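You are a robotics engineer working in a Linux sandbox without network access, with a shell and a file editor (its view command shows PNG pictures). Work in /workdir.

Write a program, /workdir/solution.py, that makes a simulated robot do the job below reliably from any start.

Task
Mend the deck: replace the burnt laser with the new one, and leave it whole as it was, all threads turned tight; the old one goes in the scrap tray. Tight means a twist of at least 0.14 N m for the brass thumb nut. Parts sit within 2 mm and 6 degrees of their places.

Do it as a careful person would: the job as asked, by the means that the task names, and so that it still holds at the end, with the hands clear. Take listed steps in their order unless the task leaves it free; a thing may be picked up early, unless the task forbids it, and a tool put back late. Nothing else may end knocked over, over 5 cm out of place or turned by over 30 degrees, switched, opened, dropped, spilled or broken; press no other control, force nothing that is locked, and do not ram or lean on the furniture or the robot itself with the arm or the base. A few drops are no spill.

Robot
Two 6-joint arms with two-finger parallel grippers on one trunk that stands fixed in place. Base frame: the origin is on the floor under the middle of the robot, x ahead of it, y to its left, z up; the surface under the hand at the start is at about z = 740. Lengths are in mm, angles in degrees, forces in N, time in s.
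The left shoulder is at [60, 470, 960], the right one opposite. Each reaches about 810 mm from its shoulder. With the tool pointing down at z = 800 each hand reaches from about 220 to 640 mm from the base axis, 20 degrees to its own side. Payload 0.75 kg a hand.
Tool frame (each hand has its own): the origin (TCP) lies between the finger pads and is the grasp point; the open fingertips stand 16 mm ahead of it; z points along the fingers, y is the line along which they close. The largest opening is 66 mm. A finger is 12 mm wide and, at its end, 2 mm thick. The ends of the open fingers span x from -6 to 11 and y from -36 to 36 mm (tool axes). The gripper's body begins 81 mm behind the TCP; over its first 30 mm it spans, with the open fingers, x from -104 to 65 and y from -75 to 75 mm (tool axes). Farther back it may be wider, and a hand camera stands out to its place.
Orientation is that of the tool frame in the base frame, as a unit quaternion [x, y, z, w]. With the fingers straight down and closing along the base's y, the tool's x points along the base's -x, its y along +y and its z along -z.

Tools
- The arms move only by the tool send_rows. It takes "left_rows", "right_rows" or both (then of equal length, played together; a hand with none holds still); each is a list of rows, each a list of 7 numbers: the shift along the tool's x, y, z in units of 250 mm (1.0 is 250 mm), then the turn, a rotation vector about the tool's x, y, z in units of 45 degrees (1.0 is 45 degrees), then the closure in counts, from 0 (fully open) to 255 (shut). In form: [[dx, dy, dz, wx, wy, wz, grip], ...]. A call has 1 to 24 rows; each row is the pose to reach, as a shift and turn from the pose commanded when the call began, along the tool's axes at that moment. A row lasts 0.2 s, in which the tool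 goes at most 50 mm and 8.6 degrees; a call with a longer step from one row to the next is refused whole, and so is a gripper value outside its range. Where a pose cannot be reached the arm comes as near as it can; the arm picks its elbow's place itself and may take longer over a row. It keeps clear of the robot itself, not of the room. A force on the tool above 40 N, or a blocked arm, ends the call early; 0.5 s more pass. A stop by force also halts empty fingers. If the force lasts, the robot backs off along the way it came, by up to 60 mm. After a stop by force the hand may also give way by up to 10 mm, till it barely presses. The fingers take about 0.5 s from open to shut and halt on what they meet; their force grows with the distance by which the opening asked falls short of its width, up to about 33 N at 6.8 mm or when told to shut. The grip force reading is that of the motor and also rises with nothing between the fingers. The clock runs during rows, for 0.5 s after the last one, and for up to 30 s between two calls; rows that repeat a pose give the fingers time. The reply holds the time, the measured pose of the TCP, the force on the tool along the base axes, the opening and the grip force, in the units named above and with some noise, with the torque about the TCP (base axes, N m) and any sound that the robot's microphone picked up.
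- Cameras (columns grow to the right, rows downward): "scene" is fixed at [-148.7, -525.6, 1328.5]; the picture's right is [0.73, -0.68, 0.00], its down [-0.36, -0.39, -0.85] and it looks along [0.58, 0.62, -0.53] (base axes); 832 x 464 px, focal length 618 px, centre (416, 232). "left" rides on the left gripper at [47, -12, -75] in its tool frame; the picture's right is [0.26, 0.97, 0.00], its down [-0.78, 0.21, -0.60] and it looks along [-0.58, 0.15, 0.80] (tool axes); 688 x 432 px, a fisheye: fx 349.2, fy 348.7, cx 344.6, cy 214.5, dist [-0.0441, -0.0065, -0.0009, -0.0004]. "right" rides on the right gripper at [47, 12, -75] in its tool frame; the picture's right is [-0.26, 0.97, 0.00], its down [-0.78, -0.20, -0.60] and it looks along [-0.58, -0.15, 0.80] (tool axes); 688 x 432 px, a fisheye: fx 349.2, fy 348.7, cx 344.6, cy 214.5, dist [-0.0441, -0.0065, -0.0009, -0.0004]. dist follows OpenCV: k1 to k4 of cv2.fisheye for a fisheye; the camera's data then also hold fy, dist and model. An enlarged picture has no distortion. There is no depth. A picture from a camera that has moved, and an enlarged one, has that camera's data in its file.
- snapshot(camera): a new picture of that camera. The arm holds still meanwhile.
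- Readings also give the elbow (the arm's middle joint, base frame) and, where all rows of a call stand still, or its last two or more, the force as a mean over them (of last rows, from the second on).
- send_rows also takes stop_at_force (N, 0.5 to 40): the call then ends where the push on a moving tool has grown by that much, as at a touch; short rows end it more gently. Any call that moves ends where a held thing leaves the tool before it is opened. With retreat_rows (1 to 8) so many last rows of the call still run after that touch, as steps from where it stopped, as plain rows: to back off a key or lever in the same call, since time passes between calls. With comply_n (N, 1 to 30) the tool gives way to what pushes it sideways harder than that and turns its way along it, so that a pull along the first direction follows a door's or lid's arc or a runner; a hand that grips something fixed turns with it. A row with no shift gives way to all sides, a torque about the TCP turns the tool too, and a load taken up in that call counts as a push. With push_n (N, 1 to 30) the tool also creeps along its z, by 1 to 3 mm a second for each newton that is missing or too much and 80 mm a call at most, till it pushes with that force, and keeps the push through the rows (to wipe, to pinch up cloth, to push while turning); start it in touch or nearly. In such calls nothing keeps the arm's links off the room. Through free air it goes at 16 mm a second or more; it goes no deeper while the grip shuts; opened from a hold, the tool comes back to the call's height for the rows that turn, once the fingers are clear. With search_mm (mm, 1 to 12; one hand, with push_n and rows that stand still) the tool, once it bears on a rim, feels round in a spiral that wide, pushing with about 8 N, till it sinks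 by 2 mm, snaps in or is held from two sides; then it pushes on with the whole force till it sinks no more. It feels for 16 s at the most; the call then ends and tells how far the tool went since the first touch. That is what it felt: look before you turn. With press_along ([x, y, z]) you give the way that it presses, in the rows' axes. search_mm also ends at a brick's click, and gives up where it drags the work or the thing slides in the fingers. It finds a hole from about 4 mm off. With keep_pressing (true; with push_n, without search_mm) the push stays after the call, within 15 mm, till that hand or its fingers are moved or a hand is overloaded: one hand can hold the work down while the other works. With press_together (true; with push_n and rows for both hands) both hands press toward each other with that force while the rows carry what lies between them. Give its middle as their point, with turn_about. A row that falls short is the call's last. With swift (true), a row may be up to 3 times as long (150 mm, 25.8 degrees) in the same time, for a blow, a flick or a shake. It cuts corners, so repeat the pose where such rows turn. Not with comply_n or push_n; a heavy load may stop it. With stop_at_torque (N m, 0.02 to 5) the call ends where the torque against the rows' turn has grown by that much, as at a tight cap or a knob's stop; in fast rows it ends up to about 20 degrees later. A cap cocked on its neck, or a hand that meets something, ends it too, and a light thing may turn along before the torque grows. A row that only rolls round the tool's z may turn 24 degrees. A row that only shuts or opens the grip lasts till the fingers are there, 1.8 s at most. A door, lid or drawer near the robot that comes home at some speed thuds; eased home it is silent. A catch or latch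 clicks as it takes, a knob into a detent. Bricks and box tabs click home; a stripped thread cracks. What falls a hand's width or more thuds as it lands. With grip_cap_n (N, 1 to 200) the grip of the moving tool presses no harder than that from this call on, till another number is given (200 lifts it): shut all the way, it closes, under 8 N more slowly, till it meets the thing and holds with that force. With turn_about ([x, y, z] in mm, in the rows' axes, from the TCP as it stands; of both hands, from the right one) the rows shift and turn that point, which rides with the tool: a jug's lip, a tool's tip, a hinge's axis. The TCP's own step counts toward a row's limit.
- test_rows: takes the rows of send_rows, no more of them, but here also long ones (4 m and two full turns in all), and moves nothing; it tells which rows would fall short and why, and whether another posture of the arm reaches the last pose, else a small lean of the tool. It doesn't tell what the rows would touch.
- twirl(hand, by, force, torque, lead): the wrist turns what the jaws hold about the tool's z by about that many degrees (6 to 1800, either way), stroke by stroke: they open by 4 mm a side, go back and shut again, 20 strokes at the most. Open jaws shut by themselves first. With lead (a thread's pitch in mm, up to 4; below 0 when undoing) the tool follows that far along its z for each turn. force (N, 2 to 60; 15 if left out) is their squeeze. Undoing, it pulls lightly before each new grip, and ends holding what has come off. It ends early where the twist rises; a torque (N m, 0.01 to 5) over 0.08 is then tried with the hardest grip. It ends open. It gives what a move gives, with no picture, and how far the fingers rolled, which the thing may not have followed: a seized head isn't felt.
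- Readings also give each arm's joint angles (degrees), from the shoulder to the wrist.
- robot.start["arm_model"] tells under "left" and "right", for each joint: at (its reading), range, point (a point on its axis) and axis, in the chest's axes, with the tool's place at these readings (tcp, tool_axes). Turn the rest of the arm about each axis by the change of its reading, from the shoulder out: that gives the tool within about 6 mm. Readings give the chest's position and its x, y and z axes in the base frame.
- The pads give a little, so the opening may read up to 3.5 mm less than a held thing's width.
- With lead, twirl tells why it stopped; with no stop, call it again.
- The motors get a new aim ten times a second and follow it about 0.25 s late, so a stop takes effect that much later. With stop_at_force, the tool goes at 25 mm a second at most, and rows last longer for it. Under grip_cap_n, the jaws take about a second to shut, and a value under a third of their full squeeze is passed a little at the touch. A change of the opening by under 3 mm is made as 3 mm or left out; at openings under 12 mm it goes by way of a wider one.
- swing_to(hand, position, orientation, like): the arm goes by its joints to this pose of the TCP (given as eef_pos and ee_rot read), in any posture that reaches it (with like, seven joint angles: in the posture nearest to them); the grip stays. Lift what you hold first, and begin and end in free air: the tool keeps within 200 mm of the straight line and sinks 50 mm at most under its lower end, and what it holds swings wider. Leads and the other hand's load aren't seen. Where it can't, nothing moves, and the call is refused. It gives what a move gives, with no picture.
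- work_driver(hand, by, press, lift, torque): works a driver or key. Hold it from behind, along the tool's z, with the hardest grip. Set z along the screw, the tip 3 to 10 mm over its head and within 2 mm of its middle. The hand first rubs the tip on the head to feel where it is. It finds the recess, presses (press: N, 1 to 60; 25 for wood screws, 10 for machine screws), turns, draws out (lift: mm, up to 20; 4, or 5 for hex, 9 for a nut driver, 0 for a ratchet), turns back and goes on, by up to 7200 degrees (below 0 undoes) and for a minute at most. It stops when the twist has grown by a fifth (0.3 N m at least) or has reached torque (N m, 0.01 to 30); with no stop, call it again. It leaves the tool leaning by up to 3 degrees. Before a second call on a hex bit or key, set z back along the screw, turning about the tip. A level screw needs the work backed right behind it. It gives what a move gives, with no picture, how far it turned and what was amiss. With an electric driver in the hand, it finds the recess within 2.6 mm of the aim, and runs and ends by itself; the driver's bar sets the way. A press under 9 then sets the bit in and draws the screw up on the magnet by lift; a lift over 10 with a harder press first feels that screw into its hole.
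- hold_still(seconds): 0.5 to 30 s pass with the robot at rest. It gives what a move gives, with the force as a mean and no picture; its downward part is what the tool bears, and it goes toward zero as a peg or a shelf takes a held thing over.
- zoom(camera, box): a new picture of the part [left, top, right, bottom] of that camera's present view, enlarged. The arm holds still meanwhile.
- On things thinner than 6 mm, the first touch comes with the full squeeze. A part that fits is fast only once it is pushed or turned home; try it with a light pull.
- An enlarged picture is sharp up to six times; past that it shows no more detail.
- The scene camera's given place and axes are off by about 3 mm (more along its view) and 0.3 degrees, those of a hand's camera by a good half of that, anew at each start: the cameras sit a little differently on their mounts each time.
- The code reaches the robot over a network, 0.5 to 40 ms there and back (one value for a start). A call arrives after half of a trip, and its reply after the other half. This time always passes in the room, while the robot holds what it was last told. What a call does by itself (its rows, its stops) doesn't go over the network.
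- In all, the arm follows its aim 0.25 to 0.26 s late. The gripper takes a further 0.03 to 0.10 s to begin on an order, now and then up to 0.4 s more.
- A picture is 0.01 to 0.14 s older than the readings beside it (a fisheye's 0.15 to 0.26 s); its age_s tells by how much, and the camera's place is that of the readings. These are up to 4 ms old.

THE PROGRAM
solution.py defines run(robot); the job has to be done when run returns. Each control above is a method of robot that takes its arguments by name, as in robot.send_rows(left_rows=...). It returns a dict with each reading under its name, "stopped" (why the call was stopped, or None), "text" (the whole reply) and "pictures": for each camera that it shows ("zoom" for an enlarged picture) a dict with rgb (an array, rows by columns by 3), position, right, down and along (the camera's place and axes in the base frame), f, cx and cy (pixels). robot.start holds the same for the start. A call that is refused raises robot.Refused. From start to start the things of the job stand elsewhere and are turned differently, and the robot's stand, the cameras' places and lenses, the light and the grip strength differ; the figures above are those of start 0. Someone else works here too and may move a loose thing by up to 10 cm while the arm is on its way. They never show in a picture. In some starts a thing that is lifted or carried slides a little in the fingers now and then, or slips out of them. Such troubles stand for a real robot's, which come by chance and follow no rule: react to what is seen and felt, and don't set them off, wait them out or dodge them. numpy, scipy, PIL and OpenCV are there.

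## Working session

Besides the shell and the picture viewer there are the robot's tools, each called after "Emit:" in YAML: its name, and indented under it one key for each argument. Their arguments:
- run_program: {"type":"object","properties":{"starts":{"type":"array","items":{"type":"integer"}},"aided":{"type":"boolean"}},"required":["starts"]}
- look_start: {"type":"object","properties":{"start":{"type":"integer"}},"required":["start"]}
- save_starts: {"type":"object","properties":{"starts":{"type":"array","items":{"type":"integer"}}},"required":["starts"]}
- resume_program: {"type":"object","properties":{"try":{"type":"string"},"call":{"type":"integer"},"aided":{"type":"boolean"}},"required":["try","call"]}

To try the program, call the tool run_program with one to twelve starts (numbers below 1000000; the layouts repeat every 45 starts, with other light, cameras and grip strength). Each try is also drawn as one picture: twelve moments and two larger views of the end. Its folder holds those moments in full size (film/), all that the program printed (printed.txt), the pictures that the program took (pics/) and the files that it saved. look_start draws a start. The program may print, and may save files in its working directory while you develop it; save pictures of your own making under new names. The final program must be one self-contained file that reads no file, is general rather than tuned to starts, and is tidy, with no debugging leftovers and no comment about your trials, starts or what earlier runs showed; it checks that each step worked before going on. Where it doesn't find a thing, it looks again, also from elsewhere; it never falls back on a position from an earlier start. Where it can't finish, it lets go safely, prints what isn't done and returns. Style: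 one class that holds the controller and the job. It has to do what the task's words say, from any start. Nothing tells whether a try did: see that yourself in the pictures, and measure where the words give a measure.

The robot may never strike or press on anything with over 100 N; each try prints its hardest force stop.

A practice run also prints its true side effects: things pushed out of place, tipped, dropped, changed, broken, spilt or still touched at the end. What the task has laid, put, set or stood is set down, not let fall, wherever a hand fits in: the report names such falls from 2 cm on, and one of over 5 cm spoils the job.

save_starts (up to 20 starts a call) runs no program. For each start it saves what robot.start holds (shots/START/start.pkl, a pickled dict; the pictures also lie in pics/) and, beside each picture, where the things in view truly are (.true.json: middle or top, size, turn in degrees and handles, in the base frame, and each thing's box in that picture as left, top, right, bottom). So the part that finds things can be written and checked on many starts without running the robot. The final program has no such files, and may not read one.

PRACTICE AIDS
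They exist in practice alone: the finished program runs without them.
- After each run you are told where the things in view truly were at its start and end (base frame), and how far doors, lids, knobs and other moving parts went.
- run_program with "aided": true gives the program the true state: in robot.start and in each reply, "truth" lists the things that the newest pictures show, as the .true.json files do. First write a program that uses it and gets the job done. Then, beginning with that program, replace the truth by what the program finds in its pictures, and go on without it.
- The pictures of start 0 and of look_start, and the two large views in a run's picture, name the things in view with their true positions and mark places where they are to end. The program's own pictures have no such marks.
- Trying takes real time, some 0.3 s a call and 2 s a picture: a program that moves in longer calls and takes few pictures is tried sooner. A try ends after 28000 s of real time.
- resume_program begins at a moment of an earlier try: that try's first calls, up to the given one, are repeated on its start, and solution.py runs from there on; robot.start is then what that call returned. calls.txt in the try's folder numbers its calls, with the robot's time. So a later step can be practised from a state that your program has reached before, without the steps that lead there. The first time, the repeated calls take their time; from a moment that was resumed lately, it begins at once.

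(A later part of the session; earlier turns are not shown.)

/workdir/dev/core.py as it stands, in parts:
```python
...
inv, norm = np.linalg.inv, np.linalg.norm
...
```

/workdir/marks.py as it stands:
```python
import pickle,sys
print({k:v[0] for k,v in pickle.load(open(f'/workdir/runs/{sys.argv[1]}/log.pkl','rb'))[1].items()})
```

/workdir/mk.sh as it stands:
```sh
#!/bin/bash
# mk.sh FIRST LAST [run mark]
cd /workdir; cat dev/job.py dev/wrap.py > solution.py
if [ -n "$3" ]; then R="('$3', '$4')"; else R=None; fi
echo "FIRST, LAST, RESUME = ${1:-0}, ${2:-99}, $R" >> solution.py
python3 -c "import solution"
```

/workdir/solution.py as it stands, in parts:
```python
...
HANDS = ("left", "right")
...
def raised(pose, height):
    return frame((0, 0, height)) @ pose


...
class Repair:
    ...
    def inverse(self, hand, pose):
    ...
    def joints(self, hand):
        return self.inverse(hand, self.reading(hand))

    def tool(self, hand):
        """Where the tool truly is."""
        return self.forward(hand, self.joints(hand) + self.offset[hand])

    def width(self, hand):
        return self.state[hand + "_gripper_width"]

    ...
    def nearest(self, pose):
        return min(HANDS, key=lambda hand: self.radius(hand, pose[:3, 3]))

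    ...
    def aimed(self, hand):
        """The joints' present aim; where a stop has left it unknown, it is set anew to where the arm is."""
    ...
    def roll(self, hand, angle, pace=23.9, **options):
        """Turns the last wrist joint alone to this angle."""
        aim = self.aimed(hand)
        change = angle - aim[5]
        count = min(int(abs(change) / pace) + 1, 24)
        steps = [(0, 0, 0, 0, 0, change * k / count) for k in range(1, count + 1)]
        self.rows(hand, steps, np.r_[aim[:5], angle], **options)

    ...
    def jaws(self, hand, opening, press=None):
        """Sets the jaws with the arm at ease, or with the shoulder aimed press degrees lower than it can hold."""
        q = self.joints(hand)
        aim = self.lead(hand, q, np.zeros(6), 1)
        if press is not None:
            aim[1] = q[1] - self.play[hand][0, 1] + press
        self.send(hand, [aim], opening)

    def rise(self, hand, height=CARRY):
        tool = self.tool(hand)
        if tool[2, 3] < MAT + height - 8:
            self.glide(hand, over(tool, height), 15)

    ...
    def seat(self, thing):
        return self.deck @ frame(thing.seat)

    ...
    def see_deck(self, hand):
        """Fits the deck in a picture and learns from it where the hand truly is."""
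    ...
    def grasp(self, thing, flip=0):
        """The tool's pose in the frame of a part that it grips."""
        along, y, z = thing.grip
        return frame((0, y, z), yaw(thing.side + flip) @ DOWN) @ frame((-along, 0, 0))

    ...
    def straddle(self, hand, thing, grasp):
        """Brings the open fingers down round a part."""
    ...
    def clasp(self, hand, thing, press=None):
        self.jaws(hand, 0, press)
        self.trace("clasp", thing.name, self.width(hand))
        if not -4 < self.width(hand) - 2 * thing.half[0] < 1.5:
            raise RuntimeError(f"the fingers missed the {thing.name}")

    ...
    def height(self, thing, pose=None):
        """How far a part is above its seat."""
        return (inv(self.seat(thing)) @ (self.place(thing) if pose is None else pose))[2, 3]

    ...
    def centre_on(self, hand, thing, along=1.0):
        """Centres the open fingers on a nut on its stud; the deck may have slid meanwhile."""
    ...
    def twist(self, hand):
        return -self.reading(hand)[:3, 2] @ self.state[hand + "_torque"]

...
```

View /workdir/runs/030_start62/film.png

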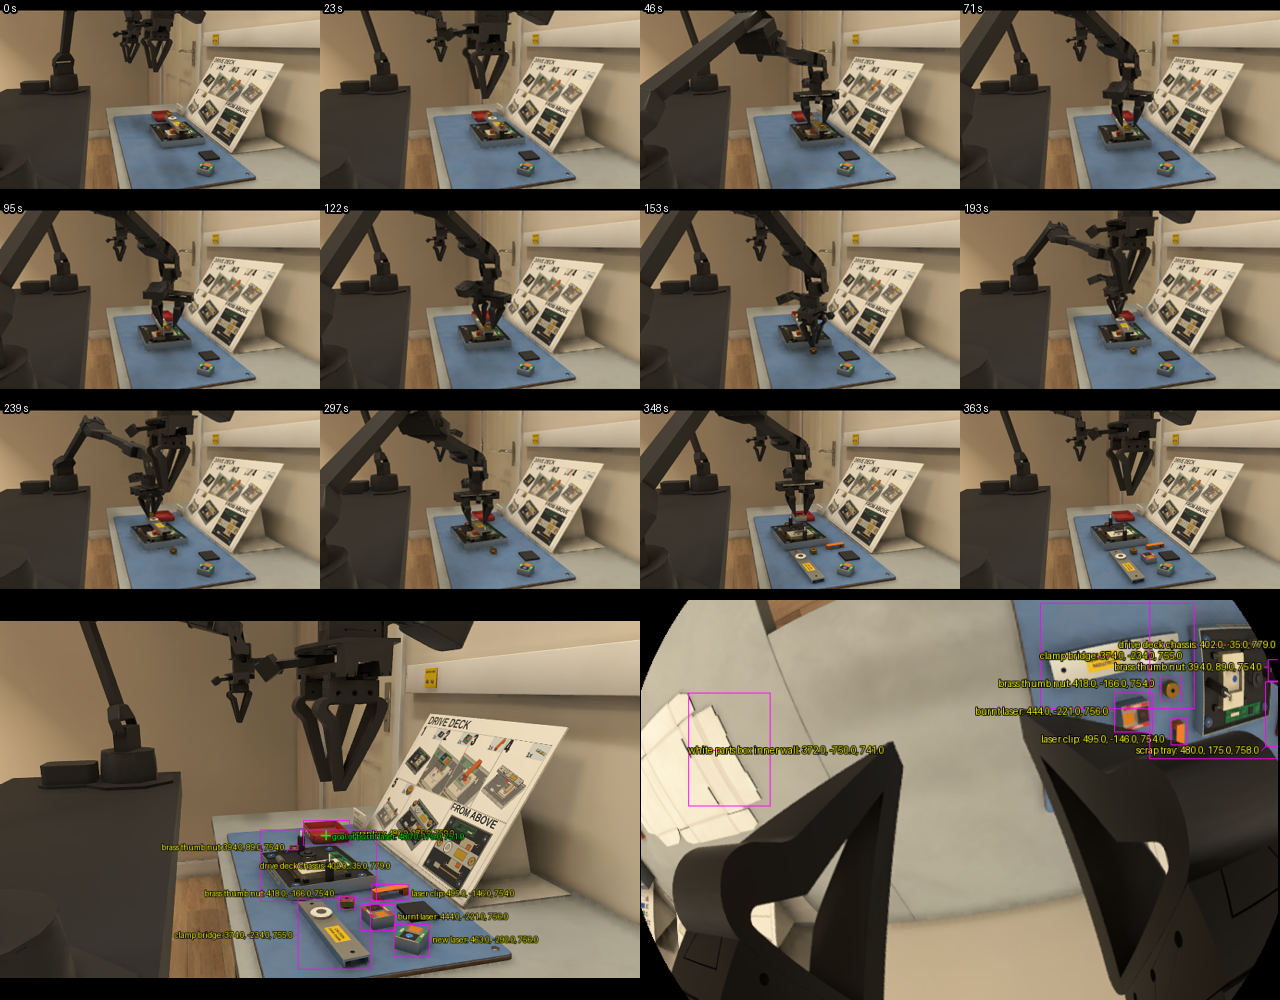

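```bash
cd /workdir && grep -h "tighten" runs/030_start*/trace.txt | cut -c1-220; python3 marks.py 030_start61; grep -h "stroke\|tighten" runs/030_start61/trace.txt | cut -c1-200
```

```text
 616.4 #503 tighten 0.01 [0.14 0.14 0.21 0.19 0.18 0.18 0.2  0.18 0.2  0.2  0.15 0.18 0.22 0.24 0.19 0.26] 20.4
 758.8 #604 tighten 0.01 [0.21 0.22 0.21] 20.7
 657.6 #547 tighten 0.0 [0.24 0.29 0.3 ] 20.6
 822.0 #674 tighten 0.05 [0.17 0.19 0.22 0.2  0.21 0.16 0.15 0.1  0.13 0.16 0.11 0.17 0.19 0.23 0.26] 20.4
 618.4 #510 tighten 0.06 [0.11 0.18 0.17 0.16 0.18 0.19 0.22 0.19 0.17 0.18 0.12 0.15 0.11 0.1  0.09 0.13 0.01 0.03 0.09 0.1 ] 20.4
 643.6 #543 tighten -0.03 [0.11 0.1  0.11 0.18 0.21 0.25 0.3 ] 20.4
 805.0 #666 tighten 0.01 [0.23 0.25 0.22] 20.5
 602.1 #496 tighten 0.01 [0.24 0.22 0.24] 20.3
 749.5 #613 tighten 0.04 [0.14 0.18 0.13 0.1  0.11 0.16 0.11 0.1  0.05 0.15 0.2  0.19 0.23 0.21 0.16 0.22 0.29] 20.3
 677.1 #572 tighten 0.04 [0.15 0.15 0.17 0.18 0.22 0.19 0.23 0.25] 20.6
 823.5 #682 tighten 0.05 [0.14 0.18 0.14 0.17 0.19 0.18 0.22 0.21 0.24] 20.6
 649.5 #538 tighten 0.08 [0.03 0.02 0.06 0.08 0.03 0.06 0.03 0.19 0.13 0.03 0.06 0.03 0.02 0.03 0.14 0.09 0.23 0.09 0.18 0.22] 20.4
 807.8 #673 tighten 0.04 [0.15 0.14 0.19 0.12 0.16 0.16 0.12 0.09 0.09 0.08 0.1  0.14 0.15 0.18 0.25 0.21 0.25] 20.4
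 583.9 #499 tighten 0.02 [ 0.05  0.04  0.09  0.06  0.08  0.11  0.1   0.11  0.24  0.14  0.15  0.06  0.17  0.04  0.06 -0.    0.18  0.14  0.11  0.23] 20.4
 609.4 #532 tighten -0.01 [0.13 0.07 0.03 0.   0.06 0.15 0.11 0.25 0.4 ] 20.4
 753.1 #650 tighten 0.04 [0.11 0.1  0.03 0.04 0.05 0.12 0.1  0.11 0.15 0.19 0.2  0.17 0.21 0.18 0.22 0.28] 20.4
 644.0 #568 tighten 0.05 [0.1  0.16 0.05 0.05 0.05 0.06 0.06 0.19 0.19 0.2  0.26] 20.5
 801.5 #699 tighten 0.02 [0.07 0.07 0.1  0.1  0.1  0.11 0.1  0.14 0.14 0.12 0.12 0.14 0.1  0.13 0.17 0.2  0.12 0.18 0.22 0.2 ] 20.9
 629.2 #542 tighten 0.03 [0.06 0.05 0.04 0.06 0.08 0.13 0.07 0.1  0.1  0.14 0.14 0.14 0.14 0.16 0.16 0.2  0.16 0.2  0.18 0.21] 20.5
 770.7 #654 tighten 0.02 [0.19 0.18 0.18 0.25 0.27] 20.8
 645.2 #542 tighten 0.04 [0.07 0.11 0.11 0.1  0.07 0.1  0.13 0.16 0.17 0.18 0.18 0.17 0.21 0.21 0.21 0.25] 20.3
 784.4 #648 tighten 0.03 [0.12 0.22 0.17 0.18 0.17 0.18 0.22 0.2  0.26] 20.8
 708.4 #611 tighten 0.0 [0.07 0.13 0.1  0.06 0.06 0.07 0.16 0.06 0.08 0.15 0.07 0.13 0.14 0.16 0.17 0.16 0.23 0.15 0.26 0.13] 20.3
 874.1 #751 tighten 0.02 [0.13 0.13 0.14 0.17 0.12 0.18 0.19 0.2  0.22 0.13 0.24 0.21 0.18 0.19 0.23 0.25] 20.5
{'survey': 0, 'draw_near': 22, 'take_off right nut': 39, 'take_off left nut': 107, 'take_off bridge': 180, 'take_off clip': 202, 'scrap': 225, 'install new laser': 273, 'install clip': 310, 'install bridge': 354, 'fasten right nut': 395, 'recover 502': 502, 'fasten left nut': 534, 'put_back': 652, 'empty_hands': 685, 'withdraw': 685}
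 484.9 #428 stroke 220.11 20.4 0.06 77.4 False
 495.4 #434 stroke 555.25 20.4 0.07 75.51 False
 506.2 #440 stroke 890.59 20.4 -0.05 73.64 False
 517.3 #446 stroke 1225.6 20.4 0.07 72.85 False
 530.6 #454 stroke 1560.63 20.4 -0.04 69.63 False
 545.8 #461 stroke 1896.14 20.7 0.04 73.4 False
 559.1 #467 stroke 2199.67 20.4 -0.14 71.7 True
 583.9 #499 tighten 0.02 [ 0.05  0.04  0.09  0.06  0.08  0.11  0.1   0.11  0.24  0.14  0.15  0.06  0.17  0.04  0.06 -0.    0.18  0.14  0.11  0.23] 20.4
 595.0 #512 stroke 2207.89 20.7 -0.1 72.35 True
 609.4 #532 tighten -0.01 [0.13 0.07 0.03 0.   0.06 0.15 0.11 0.25 0.4 ] 20.4
 644.7 #570 stroke 27.03 20.7 0.04 77.68 False
 655.0 #576 stroke 362.17 20.4 -0.01 73.7 False
 667.6 #584 stroke 697.19 20.4 0.07 74.36 False
 679.2 #591 stroke 1032.63 20.4 0.02 75.7 False
 690.0 #597 stroke 1367.64 20.4 0.02 72.03 False
 704.0 #605 stroke 1702.82 20.7 -0.03 74.14 False
 716.6 #611 stroke 2037.77 20.7 0.0 70.33 False
 731.2 #621 stroke 2185.51 20.7 -0.13 72.76 True
 753.1 #650 tighten 0.04 [0.11 0.1  0.03 0.04 0.05 0.12 0.1  0.11 0.15 0.19 0.2  0.17 0.21 0.18 0.22 0.28] 20.4
```

```bash
cd /workdir && sed -n 465,472p runs/030_start61/calls.txt | cut -c1-200; ./mk.sh 10 99 030_start61 "recover 502" && cat >> solution.py <<'EOF'
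def TR(d):
    t = d.robot.r.snapshot(camera='scene')['truth']
    nut = min([x for x in t if 'nut' in x['name'] and 'centre' in x], key=lambda x: norm(np.array(x['centre']) - d.seat(d.nuts[0])[:3, 3]), default=None)
    deck = [x for x in t if 'chassis' in x['name'] and 'centre' in x][0]
    return nut and (nut['centre'], nut['yaw']), deck['centre'], deck['yaw']
def MAIN(d):
    hand, thing = 'right', d.nuts[0]
    d.robot.n = 467; d.aim = dict.fromkeys(HANDS); d.state = d.robot.start; d.grip[hand] = 255
    print(TR(d))
    d.jaws(hand, 36)
    d.roll(hand, d.inverse(hand, d.seat(thing) @ d.grasp(thing))[5] - 10)
    d.see_deck(hand); d.centre_on(hand, thing, 2)
    def step(a):
        d.roll(hand, d.aimed(hand)[5] + a)
        print('%.1f q6 %.2f lag %.2f twist %.2f' % (d.state['time'], d.joints(hand)[5], d.aim[hand][5] - d.joints(hand)[5], d.twist(hand)), d.state[hand + '_ft_force'], d.state[hand + '_torque'], d.width(hand), TR(d))
    for _ in range(4): step(1.5)
    d.clasp(hand, thing, .8); print('clasped')
    for _ in range(30): step(2)
    print('back')
    for _ in range(25): step(-2)
EOF
```

```text
465 551.5 s zoom
466 552.7 s send_rows
467 559.1 s send_rows
468 559.8 s swing_to
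469 560.9 s send_rows
470 563.2 s send_rows
471 564.2 s hold_still
472 564.2 s zoom
```

Emit:
resume_program:
  try: "030_start61"
  call: 467
  aided: true

```text
start 61: the program ran to its end; ended at 610 s after 127 calls; force stops 0; side effects: drive chassis was pushed out of place; drive bridge is still touched; drive nut1 is still touched; picture: runs/031_start61/film.png
truly, at the start (base frame, mm): new laser middle [452.0, -284.0, 756.0], turned 51.0 degrees; clamp bridge middle [465.0, -90.0, 798.0], turned -90.0 degrees; laser clip middle [465.0, -126.0, 782.0], turned -90.0 degrees; brass thumb nut middle [465.0, -20.0, 808.0], turned -90.0 degrees; brass thumb nut middle [465.0, -160.0, 808.0], turned -90.0 degrees; burnt laser middle [465.0, -116.0, 776.0], turned -90.0 degrees; scrap tray top [412.0, 62.0, 752.0], turned 12.0 degrees; drive deck chassis middle [465.0, -90.0, 779.0], turned -90.0 degrees; blue job tray middle [425.0, -90.0, 767.0], turned -90.0 degrees; scrap tray middle [412.0, 62.0, 759.0], turned 12.0 degrees; leaflet middle [680.0, -90.0, 873.0], turned -90.0 degrees
truly, at the end (base frame, mm): new laser middle [426.0, -160.0, 776.0], turned -92.0 degrees; clamp bridge middle [427.0, -134.0, 798.0], turned -92.0 degrees; laser clip middle [426.0, -170.0, 781.0], turned -92.0 degrees; brass thumb nut middle [337.0, -258.0, 754.0], turned 24.0 degrees; brass thumb nut middle [425.0, -204.0, 808.0], turned 8.0 degrees; burnt laser middle [411.0, 63.0, 760.0], turned 131.0 degrees; scrap tray top [412.0, 62.0, 751.0], turned 12.0 degrees; drive deck chassis middle [427.0, -134.0, 779.0], turned -92.0 degrees; blue job tray middle [425.0, -90.0, 767.0], turned -90.0 degrees; leaflet middle [680.0, -90.0, 873.0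], turned -90.0 degrees; scrap tray middle [412.0, 62.0, 758.0], turned 12.0 degrees
-22.0), [427.0, -134.0, 779.0], -92.0)
598.4 q6 -13.52 lag -0.67 twist -0.16 [-0.5, -0.6, 6.8] [0.05, -0.13, -0.15] 20.4 (([425.0, -204.0, 808.0], -22.0), [427.0, -134.0, 779.0], -92.0)
599.1 q6 -15.28 lag -0.92 twist -0.22 [-6.6, -7.2, 5.3] [0.3, -0.34, -0.19] 20.4 (([425.0, -204.0, 808.0], -21.0), [427.0, -134.0, 779.0], -92.0)
599.9 q6 -17.11 lag -1.08 twist -0.24 [2.1, 0.1, 9.1] [-0.23, 0.31, -0.27] 20.4 (([425.0, -204.0, 808.0], -20.0), [427.0, -134.0, 779.0], -92.0)
600.7 q6 -19.22 lag -0.98 twist -0.24 [2.5, 0.6, 9.5] [-0.25, 0.32, -0.27] 20.4 (([425.0, -204.0, 808.0], -18.0), [427.0, -134.0, 779.0], -92.0)
601.5 q6 -21.49 lag -0.70 twist -0.22 [-5.2, -5.7, 7.6] [0.14, -0.24, -0.2] 20.4 (([425.0, -204.0, 808.0], -15.0), [427.0, -134.0, 779.0], -92.0)
602.2 q6 -23.27 lag -0.93 twist -0.25 [2.4, 1.3, 9.3] [-0.21, 0.24, -0.27] 20.4 (([425.0, -204.0, 808.0], -14.0), [427.0, -134.0, 779.0], -92.0)
602.9 q6 -25.27 lag -0.92 twist -0.24 [2.6, 1.5, 9.3] [-0.23, 0.23, -0.26] 20.4 (([425.0, -204.0, 808.0], -12.0), [427.0, -134.0, 779.0], -92.0)
603.7 q6 -27.25 lag -0.95 twist -0.26 [2.6, -0.5, 9.2] [-0.15, 0.14, -0.28] 20.4 (([425.0, -204.0, 808.0], -10.0), [427.0, -134.0, 779.0], -92.0)
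604.4 q6 -28.93 lag -1.26 twist -0.24 [2.6, 0.0, 9.0] [-0.17, 0.18, -0.26] 20.4 (([425.0, -204.0, 808.0], -8.0), [427.0, -134.0, 779.0], -92.0)
605.1 q6 -31.51 lag -0.69 twist -0.22 [2.6, 1.5, 10.0] [-0.25, 0.17, -0.24] 20.4 (([425.0, -204.0, 808.0], -6.0), [427.0, -134.0, 779.0], -92.0)
605.8 q6 -33.22 lag -0.98 twist -0.26 [3.1, 1.7, 10.0] [-0.14, 0.2, -0.28] 20.4 (([425.0, -204.0, 808.0], -4.0), [427.0, -134.0, 779.0], -92.0)
606.8 q6 -35.23 lag -0.97 twist -0.21 [-2.1, -1.7, 7.5] [-0.04, -0.01, -0.21] 20.4 (([425.0, -204.0, 808.0], -2.0), [427.0, -134.0, 779.0], -92.0)
607.5 q6 -37.44 lag -0.75 twist -0.22 [2.0, 0.5, 9.8] [-0.26, 0.16, -0.24] 20.4 (([425.0, -204.0, 808.0], 0.0), [427.0, -134.0, 779.0], -92.0)
608.2 q6 -39.24 lag -0.95 twist -0.20 [2.2, 1.7, 9.2] [-0.19, 0.15, -0.22] 20.4 (([425.0, -204.0, 808.0], 2.0), [427.0, -134.0, 779.0], -92.0)
609.0 q6 -41.26 lag -0.93 twist -0.19 [2.5, 1.8, 10.3] [-0.21, 0.17, -0.21] 20.4 (([425.0, -204.0, 808.0], 4.0), [427.0, -134.0, 779.0], -92.0)
609.8 q6 -43.29 lag -0.90 twist -0.23 [2.4, 2.0, 9.8] [-0.24, 0.12, -0.25] 20.4 (([425.0, -204.0, 808.0], 6.0), [427.0, -134.0, 779.0], -92.0)
610.5 q6 -45.25 lag -0.95 twist -0.25 [1.5, 2.1, 9.0] [-0.17, 0.02, -0.26] 20.4 (([425.0, -204.0, 808.0], 8.0), [427.0, -134.0, 779.0], -92.0)
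```

```bash
cd /workdir && cut -c1-170 runs/031_start61/printed.txt | head -48
```

```text
(([425.0, -204.0, 808.0], 2.0), [427.0, -134.0, 779.0], -92.0)
565.9 q6 -60.83 lag 0.42 twist 0.04 [-1.1, -1.7, -0.7] [-0.01, -0.14, 0.05] 35.5 (([425.0, -204.0, 808.0], 2.0), [427.0, -134.0, 779.0], -92.0)
566.6 q6 -58.89 lag -0.02 twist 0.00 [-2.1, -2.8, -1.7] [0.32, -0.23, 0.03] 35.5 (([425.0, -204.0, 808.0], 2.0), [427.0, -134.0, 779.0], -92.0)
567.3 q6 -57.85 lag 0.44 twist 0.09 [-1.0, -1.1, -1.1] [0.04, -0.16, 0.1] 35.5 (([425.0, -204.0, 808.0], 2.0), [427.0, -134.0, 779.0], -92.0)
568.1 q6 -56.17 lag 0.26 twist -0.06 [8.2, 6.5, -0.2] [-0.19, 0.31, -0.08] 35.5 (([425.0, -204.0, 808.0], 2.0), [427.0, -134.0, 779.0], -92.0)
clasped
569.9 q6 -55.23 lag 1.04 twist 0.07 [-7.3, -6.5, 10.2] [0.29, -0.14, 0.09] 20.7 (([425.0, -204.0, 808.0], 1.0), [427.0, -134.0, 779.0], -92.0)
570.6 q6 -52.97 lag 0.77 twist 0.04 [1.5, 1.5, 11.3] [-0.22, 0.41, 0.01] 20.7 (([425.0, -204.0, 808.0], -1.0), [427.0, -134.0, 779.0], -92.0)
571.4 q6 -50.89 lag 0.70 twist 0.10 [1.6, 0.8, 12.2] [-0.2, 0.39, 0.07] 20.7 (([425.0, -204.0, 808.0], -3.0), [427.0, -134.0, 779.0], -92.0)
572.1 q6 -49.11 lag 0.92 twist 0.10 [-8.0, -7.5, 7.4] [0.36, -0.33, 0.14] 20.7 (([425.0, -204.0, 808.0], -4.0), [427.0, -134.0, 779.0], -92.0)
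572.8 q6 -47.00 lag 0.81 twist 0.17 [-7.0, -6.4, 8.1] [0.31, -0.22, 0.2] 20.7 (([425.0, -204.0, 808.0], -6.0), [427.0, -134.0, 779.0], -92.0)
573.5 q6 -45.22 lag 1.03 twist 0.15 [1.2, 0.6, 11.6] [-0.24, 0.35, 0.12] 20.7 (([425.0, -204.0, 808.0], -8.0), [427.0, -134.0, 779.0], -92.0)
574.3 q6 -42.90 lag 0.71 twist 0.16 [-8.6, -7.7, 7.7] [0.34, -0.27, 0.19] 20.7 (([425.0, -204.0, 808.0], -8.0), [427.0, -134.0, 779.0], -92.0)
575.2 q6 -40.81 lag 0.61 twist 0.11 [-4.3, -4.8, 8.7] [0.26, -0.12, 0.13] 20.7 (([425.0, -204.0, 808.0], -9.0), [427.0, -134.0, 779.0], -92.0)
576.0 q6 -38.72 lag 0.52 twist 0.14 [-0.5, -1.0, 9.9] [-0.15, 0.06, 0.13] 20.7 (([425.0, -204.0, 808.0], -9.0), [427.0, -134.0, 779.0], -92.0)
576.7 q6 -36.57 lag 0.38 twist 0.07 [1.4, 1.3, 9.7] [-0.23, 0.33, 0.04] 20.7 (([425.0, -204.0, 808.0], -9.0), [427.0, -134.0, 779.0], -92.0)
577.5 q6 -34.36 lag 0.16 twist 0.04 [1.3, -0.2, 9.6] [-0.16, 0.27, 0.02] 20.4 (([425.0, -204.0, 808.0], -9.0), [427.0, -134.0, 779.0], -92.0)
578.3 q6 -32.75 lag 0.55 twist 0.05 [-7.2, -7.4, 6.6] [0.38, -0.2, 0.08] 20.4 (([425.0, -204.0, 808.0], -9.0), [427.0, -134.0, 779.0], -92.0)
579.0 q6 -30.90 lag 0.71 twist 0.06 [2.8, 1.4, 9.5] [-0.16, 0.34, 0.03] 20.4 (([425.0, -204.0, 808.0], -9.0), [427.0, -134.0, 779.0], -92.0)
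579.7 q6 -29.02 lag 0.83 twist 0.09 [2.1, -0.2, 9.2] [-0.11, 0.29, 0.07] 20.4 (([425.0, -204.0, 808.0], -9.0), [427.0, -134.0, 779.0], -92.0)
580.5 q6 -27.33 lag 1.13 twist 0.28 [0.8, 0.3, 9.3] [-0.31, 0.2, 0.25] 20.4 (([425.0, -204.0, 808.0], -10.0), [427.0, -134.0, 779.0], -92.0)
581.2 q6 -25.13 lag 0.93 twist 0.19 [1.3, -1.3, 8.7] [-0.12, 0.32, 0.17] 20.4 (([425.0, -204.0, 808.0], -12.0), [427.0, -134.0, 779.0], -92.0)
581.9 q6 -23.49 lag 1.30 twist 0.26 [1.4, 0.6, 9.5] [-0.29, 0.2, 0.23] 20.4 (([425.0, -204.0, 808.0], -13.0), [427.0, -134.0, 779.0], -92.0)
582.8 q6 -21.45 lag 1.25 twist 0.26 [-2.5, -4.0, 7.2] [0.01, -0.16, 0.27] 20.4 (([425.0, -204.0, 808.0], -15.0), [427.0, -134.0, 779.0], -92.0)
583.6 q6 -19.45 lag 1.25 twist 0.25 [1.0, -0.8, 9.0] [-0.13, 0.35, 0.22] 20.4 (([425.0, -204.0, 808.0], -16.0), [427.0, -134.0, 779.0], -92.0)
584.3 q6 -18.05 lag 1.86 twist 0.34 [0.5, -0.3, 9.5] [-0.29, 0.2, 0.31] 20.4 (([425.0, -204.0, 808.0], -17.0), [427.0, -134.0, 779.0], -92.0)
585.0 q6 -16.10 lag 1.90 twist 0.36 [1.1, -1.3, 8.4] [-0.26, 0.2, 0.34] 20.4 (([425.0, -204.0, 808.0], -19.0), [427.0, -134.0, 779.0], -92.0)
585.7 q6 -14.12 lag 1.93 twist 0.37 [1.3, -0.4, 9.4] [-0.24, 0.09, 0.35] 20.4 (([425.0, -204.0, 808.0], -20.0), [427.0, -134.0, 779.0], -92.0)
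586.5 q6 -11.75 lag 1.55 twist 0.29 [0.3, -1.4, 9.4] [-0.05, 0.27, 0.27] 20.4 (([425.0, -204.0, 808.0], -21.0), [427.0, -134.0, 779.0], -92.0)
587.2 q6 -9.77 lag 1.58 twist 0.38 [1.1, -0.1, 9.6] [-0.26, 0.12, 0.36] 20.4 (([425.0, -204.0, 808.0], -22.0), [427.0, -134.0, 779.0], -92.0)
587.9 q6 -7.60 lag 1.41 twist 0.35 [1.0, -0.3, 8.1] [-0.14, 0.13, 0.34] 20.7 (([425.0, -204.0, 808.0], -22.0), [427.0, -134.0, 779.0], -92.0)
588.6 q6 -5.56 lag 1.36 twist 0.34 [0.3, -1.7, 8.0] [-0.21, 0.15, 0.32] 20.7 (([425.0, -204.0, 808.0], -22.0), [427.0, -134.0, 779.0], -92.0)
589.4 q6 -3.79 lag 1.59 twist 0.31 [1.2, 1.0, 9.4] [-0.25, 0.12, 0.29] 20.7 (([425.0, -204.0, 808.0], -23.0), [427.0, -134.0, 779.0], -92.0)
590.1 q6 -1.45 lag 1.26 twist 0.33 [0.1, -0.2, 9.0] [-0.16, 0.06, 0.32] 20.7 (([425.0, -204.0, 808.0], -23.0), [427.0, -134.0, 779.0], -92.0)
590.8 q6 0.92 lag 0.88 twist 0.14 [1.9, -0.5, 9.5] [-0.03, 0.23, 0.13] 20.7 (([425.0, -204.0, 808.0], -23.0), [427.0, -134.0, 779.0], -92.0)
591.5 q6 3.06 lag 0.75 twist 0.11 [0.5, -1.3, 9.9] [-0.04, 0.26, 0.09] 20.7 (([425.0, -204.0, 808.0], -23.0), [427.0, -134.0, 779.0], -92.0)
back
592.3 q6 2.49 lag -0.68 twist -0.19 [-5.2, -4.7, 7.2] [0.1, -0.4, -0.16] 20.7 (([425.0, -204.0, 808.0], -23.0), [427.0, -134.0, 779.0], -92.0)
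593.0 q6 0.93 lag -1.12 twist -0.25 [-2.8, -2.6, 6.6] [0.18, -0.32, -0.22] 20.7 (([425.0, -204.0, 808.0], -23.0), [427.0, -134.0, 779.0], -92.0)
593.7 q6 -1.23 lag -0.97 twist -0.23 [-2.2, -1.6, 6.5] [0.13, -0.22, -0.21] 20.7 (([425.0, -204.0, 808.0], -22.0), [427.0, -134.0, 779.0], -92.0)
594.5 q6 -3.26 lag -0.94 twist -0.25 [-0.9, -2.7, 6.9] [0.15, -0.19, -0.23] 20.7 (([425.0, -204.0, 808.0], -22.0), [427.0, -134.0, 779.0], -92.0)
595.2 q6 -5.16 lag -1.04 twist -0.16 [-7.7, -7.5, 6.3] [0.24, -0.31, -0.13] 20.7 (([425.0, -204.0, 808.0], -22.0), [427.0, -134.0, 779.0], -92.0)
595.9 q6 -7.56 lag -0.63 twist -0.20 [-6.6, -6.9, 6.0] [0.22, -0.3, -0.17] 20.7 (([425.0, -204.0, 808.0], -22.0), [427.0, -134.0, 779.0], -92.0)
596.8 q6 -9.38 lag -0.82 twist -0.19 [-3.9, -4.6, 6.5] [0.1, -0.05, -0.18] 20.7 (([425.0, -204.0, 808.0], -22.0), [427.0, -134.0, 779.0], -92.0)
597.6 q6 -11.46 lag -0.74 twist -0.16 [2.8, 1.6, 9.0] [-0.26, 0.37, -0.19] 20.4 (([425.0, -204.0, 808.0], -22.0), [427.0, -134.0, 779.0], -92.0)
598.4 q6 -13.52 lag -0.67 twist -0.16 [-0.5, -0.6, 6.8] [0.05, -0.13, -0.15] 20.4 (([425.0, -204.0, 808.0], -22.0), [427.0, -134.0, 779.0], -92.0)
599.1 q6 -15.28 lag -0.92 twist -0.22 [-6.6, -7.2, 5.3] [0.3, -0.34, -0.19] 20.4 (([425.0, -204.0, 808.0], -21.0), [427.0, -134.0, 779.0], -92.0)
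599.9 q6 -17.11 lag -1.08 twist -0.24 [2.1, 0.1, 9.1] [-0.23, 0.31, -0.27] 20.4 (([425.0, -204.0, 808.0], -20.0), [427.0, -134.0, 779.0], -92.0)
```

```bash
cd /workdir && cat > /tmp/undo.py <<'EOF'
def TR(d, thing):
    t = d.robot.r.snapshot(camera='scene')['truth']
    nut = min([x for x in t if 'nut' in x['name'] and 'centre' in x], key=lambda x: norm(np.array(x['centre']) - d.seat(thing)[:3, 3]), default=None)
    deck = [x for x in t if 'chassis' in x['name'] and 'centre' in x][0]
    return nut and nut['yaw'], deck['yaw']
def undo(d, thing, n=22):
    hand = d.nearest(d.seat(thing))
    d.straddle(hand, thing, raised(d.grasp(thing), 1.5))
    d.centre_on(hand, thing, 2)
    def step(a):
        d.roll(hand, d.aimed(hand)[5] + a)
        d.robot.r.hold_still(seconds=.5)
        return (round(d.twist(hand), 2), round(d.aim[hand][5] - d.joints(hand)[5], 1), round(d.state[hand + '_ft_force'][2]), *TR(d, thing))
    print(thing.name, 'free', [step(-1.5)[:2] for _ in range(3)], 'z', d.height(thing, d.tool(hand)))
    d.clasp(hand, thing)
    for _ in range(n): print('  ', *step(-1.5))
    d.jaws(hand, 30); d.rise(hand)
def MAIN(d):
    d.state = d.robot.start
    for thing in d.nuts: undo(d, thing)
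EOF
python3 marks.py 030_start60; ./mk.sh 10 99 030_start60 "put_back" && cat /tmp/undo.py >> solution.py
```

```text
{'survey': 0, 'draw_near': 22, 'take_off right nut': 38, 'take_off left nut': 109, 'take_off bridge': 183, 'take_off clip': 207, 'scrap': 232, 'install new laser': 281, 'install clip': 323, 'install bridge': 366, 'fasten right nut': 418, 'fasten left nut': 540, 'put_back': 675, 'recover 687': 687, 'empty_hands': 721, 'withdraw': 721}
```

Emit:
resume_program:
  try: "030_start60"
  call: 675
  aided: true

```text
start 60: the program ran to its end; ended at 932 s after 180 calls; force stops 0; side effects: drive chassis was pushed out of place; picture: runs/032_start60/film.png
truly, at the start (base frame, mm): new laser middle [501.0, -308.0, 756.0], turned 52.0 degrees; clamp bridge middle [465.0, -40.0, 798.0], turned -90.0 degrees; laser clip middle [465.0, -76.0, 782.0], turned -90.0 degrees; brass thumb nut middle [465.0, 30.0, 808.0], turned -90.0 degrees; brass thumb nut middle [465.0, -110.0, 808.0], turned -90.0 degrees; burnt laser middle [465.0, -66.0, 776.0], turned -90.0 degrees; scrap tray top [480.0, 175.0, 752.0], turned -90.0 degrees; scrap tray middle [480.0, 175.0, 759.0], turned -90.0 degrees; drive deck chassis middle [465.0, -40.0, 779.0], turned -90.0 degrees; blue job tray middle [425.0, -40.0, 767.0], turned -90.0 degrees; leaflet middle [682.0, -59.0, 873.0], turned -90.0 degrees
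truly, at the end (base frame, mm): new laser middle [410.0, -130.0, 776.0], turned -89.0 degrees; clamp bridge middle [409.0, -104.0, 798.0], turned -90.0 degrees; laser clip middle [410.0, -140.0, 781.0], turned -89.0 degrees; brass thumb nut middle [409.0, -34.0, 808.0], turned 22.0 degrees; brass thumb nut middle [410.0, -174.0, 808.0], turned 22.0 degrees; burnt laser middle [479.0, 173.0, 760.0], turned 145.0 degrees; scrap tray top [480.0, 175.0, 752.0], turned -90.0 degrees; blue job tray middle [425.0, -40.0, 767.0], turned -90.0 degrees; drive deck chassis middle [410.0, -104.0, 779.0], turned -89.0 degrees; scrap tray middle [480.0, 175.0, 759.0], turned -90.0 degrees; leaflet middle [682.0, -59.0, 873.0], turned -90.0 degrees
truly, parts that move: white parts box inner wall turns from 90 (shut) to 0 (open) degrees: 0 at the start, 0 to 0 on the way, 0 at the end
right nut free [(np.float64(0.01), np.float64(0.2)), (np.float64(-0.09), np.float64(-0.5)), (np.float64(0.01), np.float64(-0.1))] z 22.813554098029954
   -0.19 -0.8 0 -7.0 -90.0
   -0.17 -0.9 0 -7.0 -90.0
   -0.24 -0.9 0 -6.0 -90.0
   -0.16 -1.0 0 -5.0 -90.0
   -0.22 -1.1 1 -4.0 -90.0
   -0.21 -0.8 0 -2.0 -90.0
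   -0.21 -0.8 -1 -1.0 -90.0
   -0.22 -0.7 2 1.0 -90.0
   -0.25 -0.9 0 2.0 -90.0
   -0.16 -1.0 0 4.0 -90.0
   -0.18 -0.8 0 5.0 -90.0
   -0.14 -0.8 0 7.0 -90.0
   -0.15 -0.6 0 9.0 -90.0
   -0.19 -0.9 1 10.0 -90.0
   -0.15 -0.9 0 11.0 -90.0
   -0.19 -0.9 0 13.0 -90.0
   -0.19 -0.8 1 14.0 -90.0
   -0.15 -0.7 0 16.0 -90.0
   -0.18 -0.7 -1 17.0 -90.0
   -0.13 -0.6 0 19.0 -90.0
   -0.03 -0.0 1 21.0 -90.0
   -0.15 -0.6 0 22.0 -90.0
left nut free [(np.float64(-0.1), np.float64(-0.2)), (np.float64(-0.01), np.float64(-0.3)), (np.float64(-0.05), np.float64(-0.7))] z 18.387091465539697
   -0.18 -0.7 0 0.0 -90.0
   -0.21 -0.9 0 0.0 -90.0
   -0.19 -0.6 0 0.0 -90.0
   -0.12 -0.8 0 0.0 -90.0
   -0.13 -0.5 0 1.0 -90.0
   -0.17 -0.7 0 1.0 -90.0
   -0.2 -1.2 0 1.0 -90.0
   -0.22 -1.0 0 2.0 -90.0
   -0.21 -1.0 1 3.0 -90.0
   -0.2 -1.2 0 4.0 -90.0
   -0.22 -1.2 0 6.0 -90.0
   -0.21 -1.0 1 7.0 -90.0
   -0.17 -1.1 0 8.0 -90.0
   -0.19 -1.1 0 10.0 -90.0
   -0.17 -1.0 0 11.0 -90.0
   -0.17 -0.8 0 13.0 -90.0
   -0.12 -0.7 0 15.0 -90.0
   -0.16 -0.8 1 16.0 -90.0
   -0.16 -0.9 1 18.0 -90.0
   -0.13 -0.8 -1 19.0 -89.0
   -0.14 -0.9 1 20.0 -89.0
   -0.14 -0.9 1 22.0 -89.0
```

```bash
cd /workdir && cut -c1-170 runs/032_start60/printed.txt
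```

```text
right nut free [(np.float64(0.01), np.float64(0.2)), (np.float64(-0.09), np.float64(-0.5)), (np.float64(0.01), np.float64(-0.1))] z 22.813554098029954
   -0.19 -0.8 0 -7.0 -90.0
   -0.17 -0.9 0 -7.0 -90.0
   -0.24 -0.9 0 -6.0 -90.0
   -0.16 -1.0 0 -5.0 -90.0
   -0.22 -1.1 1 -4.0 -90.0
   -0.21 -0.8 0 -2.0 -90.0
   -0.21 -0.8 -1 -1.0 -90.0
   -0.22 -0.7 2 1.0 -90.0
   -0.25 -0.9 0 2.0 -90.0
   -0.16 -1.0 0 4.0 -90.0
   -0.18 -0.8 0 5.0 -90.0
   -0.14 -0.8 0 7.0 -90.0
   -0.15 -0.6 0 9.0 -90.0
   -0.19 -0.9 1 10.0 -90.0
   -0.15 -0.9 0 11.0 -90.0
   -0.19 -0.9 0 13.0 -90.0
   -0.19 -0.8 1 14.0 -90.0
   -0.15 -0.7 0 16.0 -90.0
   -0.18 -0.7 -1 17.0 -90.0
   -0.13 -0.6 0 19.0 -90.0
   -0.03 -0.0 1 21.0 -90.0
   -0.15 -0.6 0 22.0 -90.0
left nut free [(np.float64(-0.1), np.float64(-0.2)), (np.float64(-0.01), np.float64(-0.3)), (np.float64(-0.05), np.float64(-0.7))] z 18.387091465539697
   -0.18 -0.7 0 0.0 -90.0
   -0.21 -0.9 0 0.0 -90.0
   -0.19 -0.6 0 0.0 -90.0
   -0.12 -0.8 0 0.0 -90.0
   -0.13 -0.5 0 1.0 -90.0
   -0.17 -0.7 0 1.0 -90.0
   -0.2 -1.2 0 1.0 -90.0
   -0.22 -1.0 0 2.0 -90.0
   -0.21 -1.0 1 3.0 -90.0
   -0.2 -1.2 0 4.0 -90.0
   -0.22 -1.2 0 6.0 -90.0
   -0.21 -1.0 1 7.0 -90.0
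   -0.17 -1.1 0 8.0 -90.0
   -0.19 -1.1 0 10.0 -90.0
   -0.17 -1.0 0 11.0 -90.0
   -0.17 -0.8 0 13.0 -90.0
   -0.12 -0.7 0 15.0 -90.0
   -0.16 -0.8 1 16.0 -90.0
   -0.16 -0.9 1 18.0 -90.0
   -0.13 -0.8 -1 19.0 -89.0
   -0.14 -0.9 1 20.0 -89.0
   -0.14 -0.9 1 22.0 -89.0
```

```bash
cd /workdir && cat > /tmp/undo.py <<'EOF'
def TR(d, thing):
    t = d.robot.r.snapshot(camera='scene')['truth']
    nut = min([x for x in t if 'nut' in x['name'] and 'centre' in x], key=lambda x: norm(np.array(x['centre']) - d.seat(thing)[:3, 3]), default=None)
    deck = [x for x in t if 'chassis' in x['name'] and 'centre' in x][0]
    return nut and nut['yaw'], deck['yaw']
def MAIN(d):
    d.state = d.robot.start
    thing = d.nuts[0]; hand = 'right'
    d.straddle(hand, thing, raised(d.grasp(thing), 1))
    d.centre_on(hand, thing, 2)
    def step(a):
        d.roll(hand, d.aimed(hand)[5] + a)
        return d.twist(hand), d.aim[hand][5] - d.joints(hand)[5], d.state[hand + '_ft_force'][2], d.joints(hand)[5]
    def steps(a, n):
        for _ in range(n):
            r = np.array([step(a) for _ in range(3)])
            print('  tw %5.2f lag %5.2f fz %3.0f q6 %6.1f w %.1f' % (*r.mean(0)[:3], r[-1, 3], d.width(hand)), r[:, 0], *TR(d, thing))
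    print('free'); steps(2, 2); steps(-2, 2)
    d.clasp(hand, thing); print('undo'); steps(-2.5, 16)
    print('tighten'); steps(2.5, 22)
    print('undo'); steps(-2.5, 16)
EOF
python3 marks.py 030_start54; ./mk.sh 10 99 030_start54 "take_off right nut" && cat /tmp/undo.py >> solution.py
```

```text
{'survey': 0, 'draw_near': 23, 'take_off right nut': 23, 'take_off left nut': 94, 'take_off bridge': 170, 'take_off clip': 197, 'scrap': 222, 'install new laser': 267, 'install clip': 304, 'install bridge': 348, 'fasten right nut': 395, 'fasten left nut': 505, 'put_back': 606, 'empty_hands': 606, 'withdraw': 606}
```

Emit:
resume_program:
  try: "030_start54"
  call: 23
  aided: true

```text
start 54: the program ran to its end; ended at 176 s after 244 calls; force stops 0; side effects: drive nut1 is still touched; picture: runs/033_start54/film.png
truly, at the start (base frame, mm): new laser middle [316.0, -221.0, 756.0], turned 19.0 degrees; clamp bridge middle [365.0, -40.0, 798.0], turned -90.0 degrees; laser clip middle [365.0, -76.0, 782.0], turned -90.0 degrees; brass thumb nut middle [365.0, 30.0, 808.0], turned -90.0 degrees; brass thumb nut middle [365.0, -110.0, 808.0], turned -90.0 degrees; burnt laser middle [365.0, -66.0, 776.0], turned -90.0 degrees; scrap tray top [380.0, 175.0, 752.0], turned -90.0 degrees; scrap tray middle [380.0, 175.0, 759.0], turned -90.0 degrees; drive deck chassis middle [365.0, -40.0, 779.0], turned -90.0 degrees; blue job tray middle [325.0, -40.0, 767.0], turned -90.0 degrees; leaflet middle [580.0, -40.0, 873.0], turned -90.0 degrees
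truly, at the end (base frame, mm): new laser middle [316.0, -221.0, 756.0], turned 19.0 degrees; clamp bridge middle [366.0, -39.0, 798.0], turned -90.0 degrees; laser clip middle [365.0, -75.0, 782.0], turned -90.0 degrees; brass thumb nut middle [366.0, 31.0, 808.0], turned -90.0 degrees; brass thumb nut middle [365.0, -109.0, 809.0], turned -2.0 degrees; burnt laser middle [365.0, -65.0, 776.0], turned -90.0 degrees; scrap tray top [380.0, 175.0, 752.0], turned -90.0 degrees; drive deck chassis middle [366.0, -39.0, 779.0], turned -90.0 degrees; blue job tray middle [325.0, -40.0, 767.0], turned -90.0 degrees; leaflet middle [580.0, -40.0, 873.0], turned -90.0 degrees; scrap tray middle [380.0, 175.0, 759.0], turned -90.0 degrees
truly, parts that move: white parts box inner wall turns from 90 (shut) to 0 (open) degrees: 0 at the start, 0 to 0 on the way, 0 at the end
tw  0.10 lag  0.51 fz   0 q6 -117.5 w 20.7 [0.11 0.12 0.08] -15.0 -90.0
  tw  0.10 lag  0.51 fz  -0 q6 -110.0 w 20.7 [0.1  0.11 0.08] -22.0 -90.0
  tw  0.09 lag  0.50 fz   0 q6 -102.6 w 20.7 [0.11 0.1  0.06] -30.0 -90.0
  tw  0.10 lag  0.52 fz   0 q6  -95.1 w 20.7 [0.11 0.08 0.12] -37.0 -90.0
  tw  0.11 lag  0.48 fz   0 q6  -87.7 w 20.7 [0.13 0.11 0.11] -45.0 -90.0
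  tw  0.06 lag  0.46 fz   0 q6  -80.0 w 20.7 [0.07 0.02 0.08] -52.0 -90.0
  tw  0.09 lag  0.48 fz  -0 q6  -72.7 w 20.7 [0.11 0.06 0.09] -59.0 -90.0
  tw  0.07 lag  0.46 fz   0 q6  -65.0 w 20.7 [0.08 0.07 0.07] -67.0 -90.0
  tw  0.06 lag  0.46 fz  -0 q6  -57.5 w 20.7 [0.1  0.07 0.03] -75.0 -90.0
  tw  0.09 lag  0.55 fz   1 q6  -50.1 w 20.7 [0.12 0.09 0.08] -82.0 -90.0
  tw  0.10 lag  0.85 fz   0 q6  -43.2 w 20.7 [0.15 0.07 0.07] -89.0 -90.0
  tw  0.19 lag  0.79 fz   0 q6  -35.1 w 20.7 [0.23 0.21 0.13] -96.0 -90.0
  tw  0.19 lag  0.94 fz   0 q6  -28.2 w 20.7 [0.19 0.19 0.19] -103.0 -90.0
  tw  0.18 lag  1.09 fz   0 q6  -20.9 w 20.7 [0.22 0.14 0.17] -106.0 -90.0
  tw  0.14 lag  0.72 fz   0 q6  -13.0 w 20.4 [0.11 0.14 0.15] -107.0 -90.0
  tw  0.24 lag  1.06 fz   0 q6   -5.8 w 20.4 [0.21 0.26 0.24] -111.0 -90.0
  tw  0.29 lag  1.31 fz   0 q6    1.5 w 20.4 [0.25 0.32 0.3 ] -116.0 -90.0
undo
  tw -0.20 lag -1.04 fz   0 q6   -3.3 w 20.4 [-0.12 -0.22 -0.27] -116.0 -90.0
  tw -0.19 lag -0.96 fz  -0 q6  -11.3 w 20.4 [-0.24 -0.19 -0.15] -108.0 -90.0
  tw -0.20 lag -0.71 fz   2 q6  -18.9 w 20.4 [-0.19 -0.18 -0.23] -100.0 -90.0
  tw -0.15 lag -0.67 fz   1 q6  -26.6 w 20.4 [-0.13 -0.21 -0.11] -93.0 -90.0
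  tw -0.12 lag -0.56 fz   2 q6  -34.2 w 20.4 [-0.07 -0.15 -0.13] -85.0 -90.0
  tw -0.12 lag -0.48 fz   1 q6  -41.6 w 20.4 [-0.09 -0.17 -0.11] -78.0 -90.0
  tw -0.11 lag -0.60 fz   2 q6  -49.0 w 20.4 [-0.16 -0.1  -0.08] -70.0 -90.0
  tw -0.10 lag -0.60 fz   2 q6  -56.5 w 20.4 [-0.07 -0.1  -0.12] -63.0 -90.0
  tw -0.09 lag -0.47 fz   1 q6  -64.2 w 20.4 [-0.12 -0.08 -0.08] -55.0 -90.0
  tw -0.08 lag -0.64 fz   3 q6  -71.5 w 20.4 [-0.05 -0.1  -0.1 ] -48.0 -90.0
  tw -0.10 lag -0.49 fz   3 q6  -79.2 w 20.4 [-0.11 -0.07 -0.11] -40.0 -90.0
  tw -0.10 lag -0.58 fz   1 q6  -86.7 w 20.4 [-0.13 -0.08 -0.11] -32.0 -90.0
  tw -0.09 lag -0.58 fz   2 q6  -94.2 w 20.4 [-0.13 -0.11 -0.04] -25.0 -90.0
  tw -0.11 lag -0.57 fz   2 q6 -101.7 w 20.4 [-0.09 -0.12 -0.12] -17.0 -90.0
  tw -0.07 lag -0.47 fz   2 q6 -109.4 w 20.4 [-0.11 -0.09 -0.02] -10.0 -90.0
  tw -0.08 lag -0.44 fz   1 q6 -116.8 w 20.4 [-0.12 -0.02 -0.09] -2.0 -90.0
```

```bash
cd /workdir && head -32 runs/033_start54/printed.txt
```

```text
free
  tw -0.01 lag  0.28 fz   3 q6  -36.8 w 32.9 [-0.   -0.   -0.03] -90.0 -90.0
  tw  0.03 lag  0.17 fz   2 q6  -30.7 w 32.9 [0.05 0.01 0.03] -90.0 -90.0
  tw  0.02 lag -0.02 fz   3 q6  -36.6 w 32.9 [0.01 0.02 0.02] -90.0 -90.0
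  tw -0.02 lag -0.38 fz   2 q6  -42.1 w 32.9 [-0.08  0.01  0.02] -90.0 -90.0
undo
  tw -0.09 lag -0.54 fz  -0 q6  -49.2 w 20.7 [-0.09 -0.09 -0.1 ] -83.0 -90.0
  tw -0.09 lag -0.52 fz   0 q6  -56.5 w 20.7 [-0.08 -0.11 -0.08] -76.0 -90.0
  tw -0.10 lag -0.45 fz   1 q6  -64.1 w 20.7 [-0.09 -0.12 -0.09] -68.0 -90.0
  tw -0.10 lag -0.63 fz   2 q6  -71.7 w 20.7 [-0.06 -0.13 -0.11] -60.0 -90.0
  tw -0.09 lag -0.58 fz   3 q6  -79.1 w 20.7 [-0.1  -0.1  -0.08] -53.0 -90.0
  tw -0.10 lag -0.68 fz   3 q6  -86.5 w 20.7 [-0.09 -0.09 -0.11] -46.0 -90.0
  tw -0.11 lag -0.69 fz   3 q6  -94.1 w 20.7 [-0.11 -0.11 -0.11] -38.0 -90.0
  tw -0.07 lag -0.48 fz   3 q6 -101.6 w 20.7 [ 0.   -0.13 -0.1 ] -31.0 -90.0
  tw -0.10 lag -0.56 fz   3 q6 -109.3 w 20.7 [-0.12 -0.1  -0.07] -23.0 -90.0
  tw -0.12 lag -0.56 fz   3 q6 -116.6 w 20.7 [-0.14 -0.14 -0.07] -16.0 -90.0
  tw -0.05 lag -0.32 fz   3 q6 -124.7 w 20.7 [-0.05 -0.08 -0.  ] -8.0 -90.0
  tw -0.07 lag -0.45 fz   1 q6 -131.7 w 20.7 [-0.12 -0.01 -0.09] -1.0 -90.0
  tw -0.05 lag -0.29 fz   1 q6 -139.3 w 20.7 [-0.03 -0.1  -0.01] 7.0 -90.0
  tw -0.05 lag -0.24 fz   3 q6 -147.1 w 20.7 [-0.06 -0.03 -0.06] 15.0 -90.0
  tw -0.03 lag -0.24 fz   4 q6 -154.5 w 20.7 [-0.03 -0.03 -0.02] 22.0 -90.0
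  tw -0.02 lag -0.16 fz   2 q6 -161.9 w 20.7 [ 0.04 -0.02 -0.08] 29.0 -90.0
tighten
  tw  0.05 lag  0.06 fz   3 q6 -154.6 w 20.7 [0.03 0.08 0.03] 22.0 -90.0
  tw  0.03 lag  0.23 fz   3 q6 -147.6 w 20.7 [ 0.03  0.08 -0.01] 15.0 -90.0
  tw  0.01 lag  0.26 fz   3 q6 -140.0 w 20.7 [ 0.04 -0.02  0.02] 7.0 -90.0
  tw  0.08 lag  0.22 fz   1 q6 -132.7 w 20.7 [0.11 0.04 0.1 ] 0.0 -90.0
  tw  0.07 lag  0.52 fz   0 q6 -125.2 w 20.7 [0.08 0.05 0.09] -7.0 -90.0
  tw  0.10 lag  0.51 fz   0 q6 -117.5 w 20.7 [0.11 0.12 0.08] -15.0 -90.0
  tw  0.10 lag  0.51 fz  -0 q6 -110.0 w 20.7 [0.1  0.11 0.08] -22.0 -90.0
  tw  0.09 lag  0.50 fz   0 q6 -102.6 w 20.7 [0.11 0.1  0.06] -30.0 -90.0
  tw  0.10 lag  0.52 fz   0 q6  -95.1 w 20.7 [0.11 0.08 0.12] -37.0 -90.0
```

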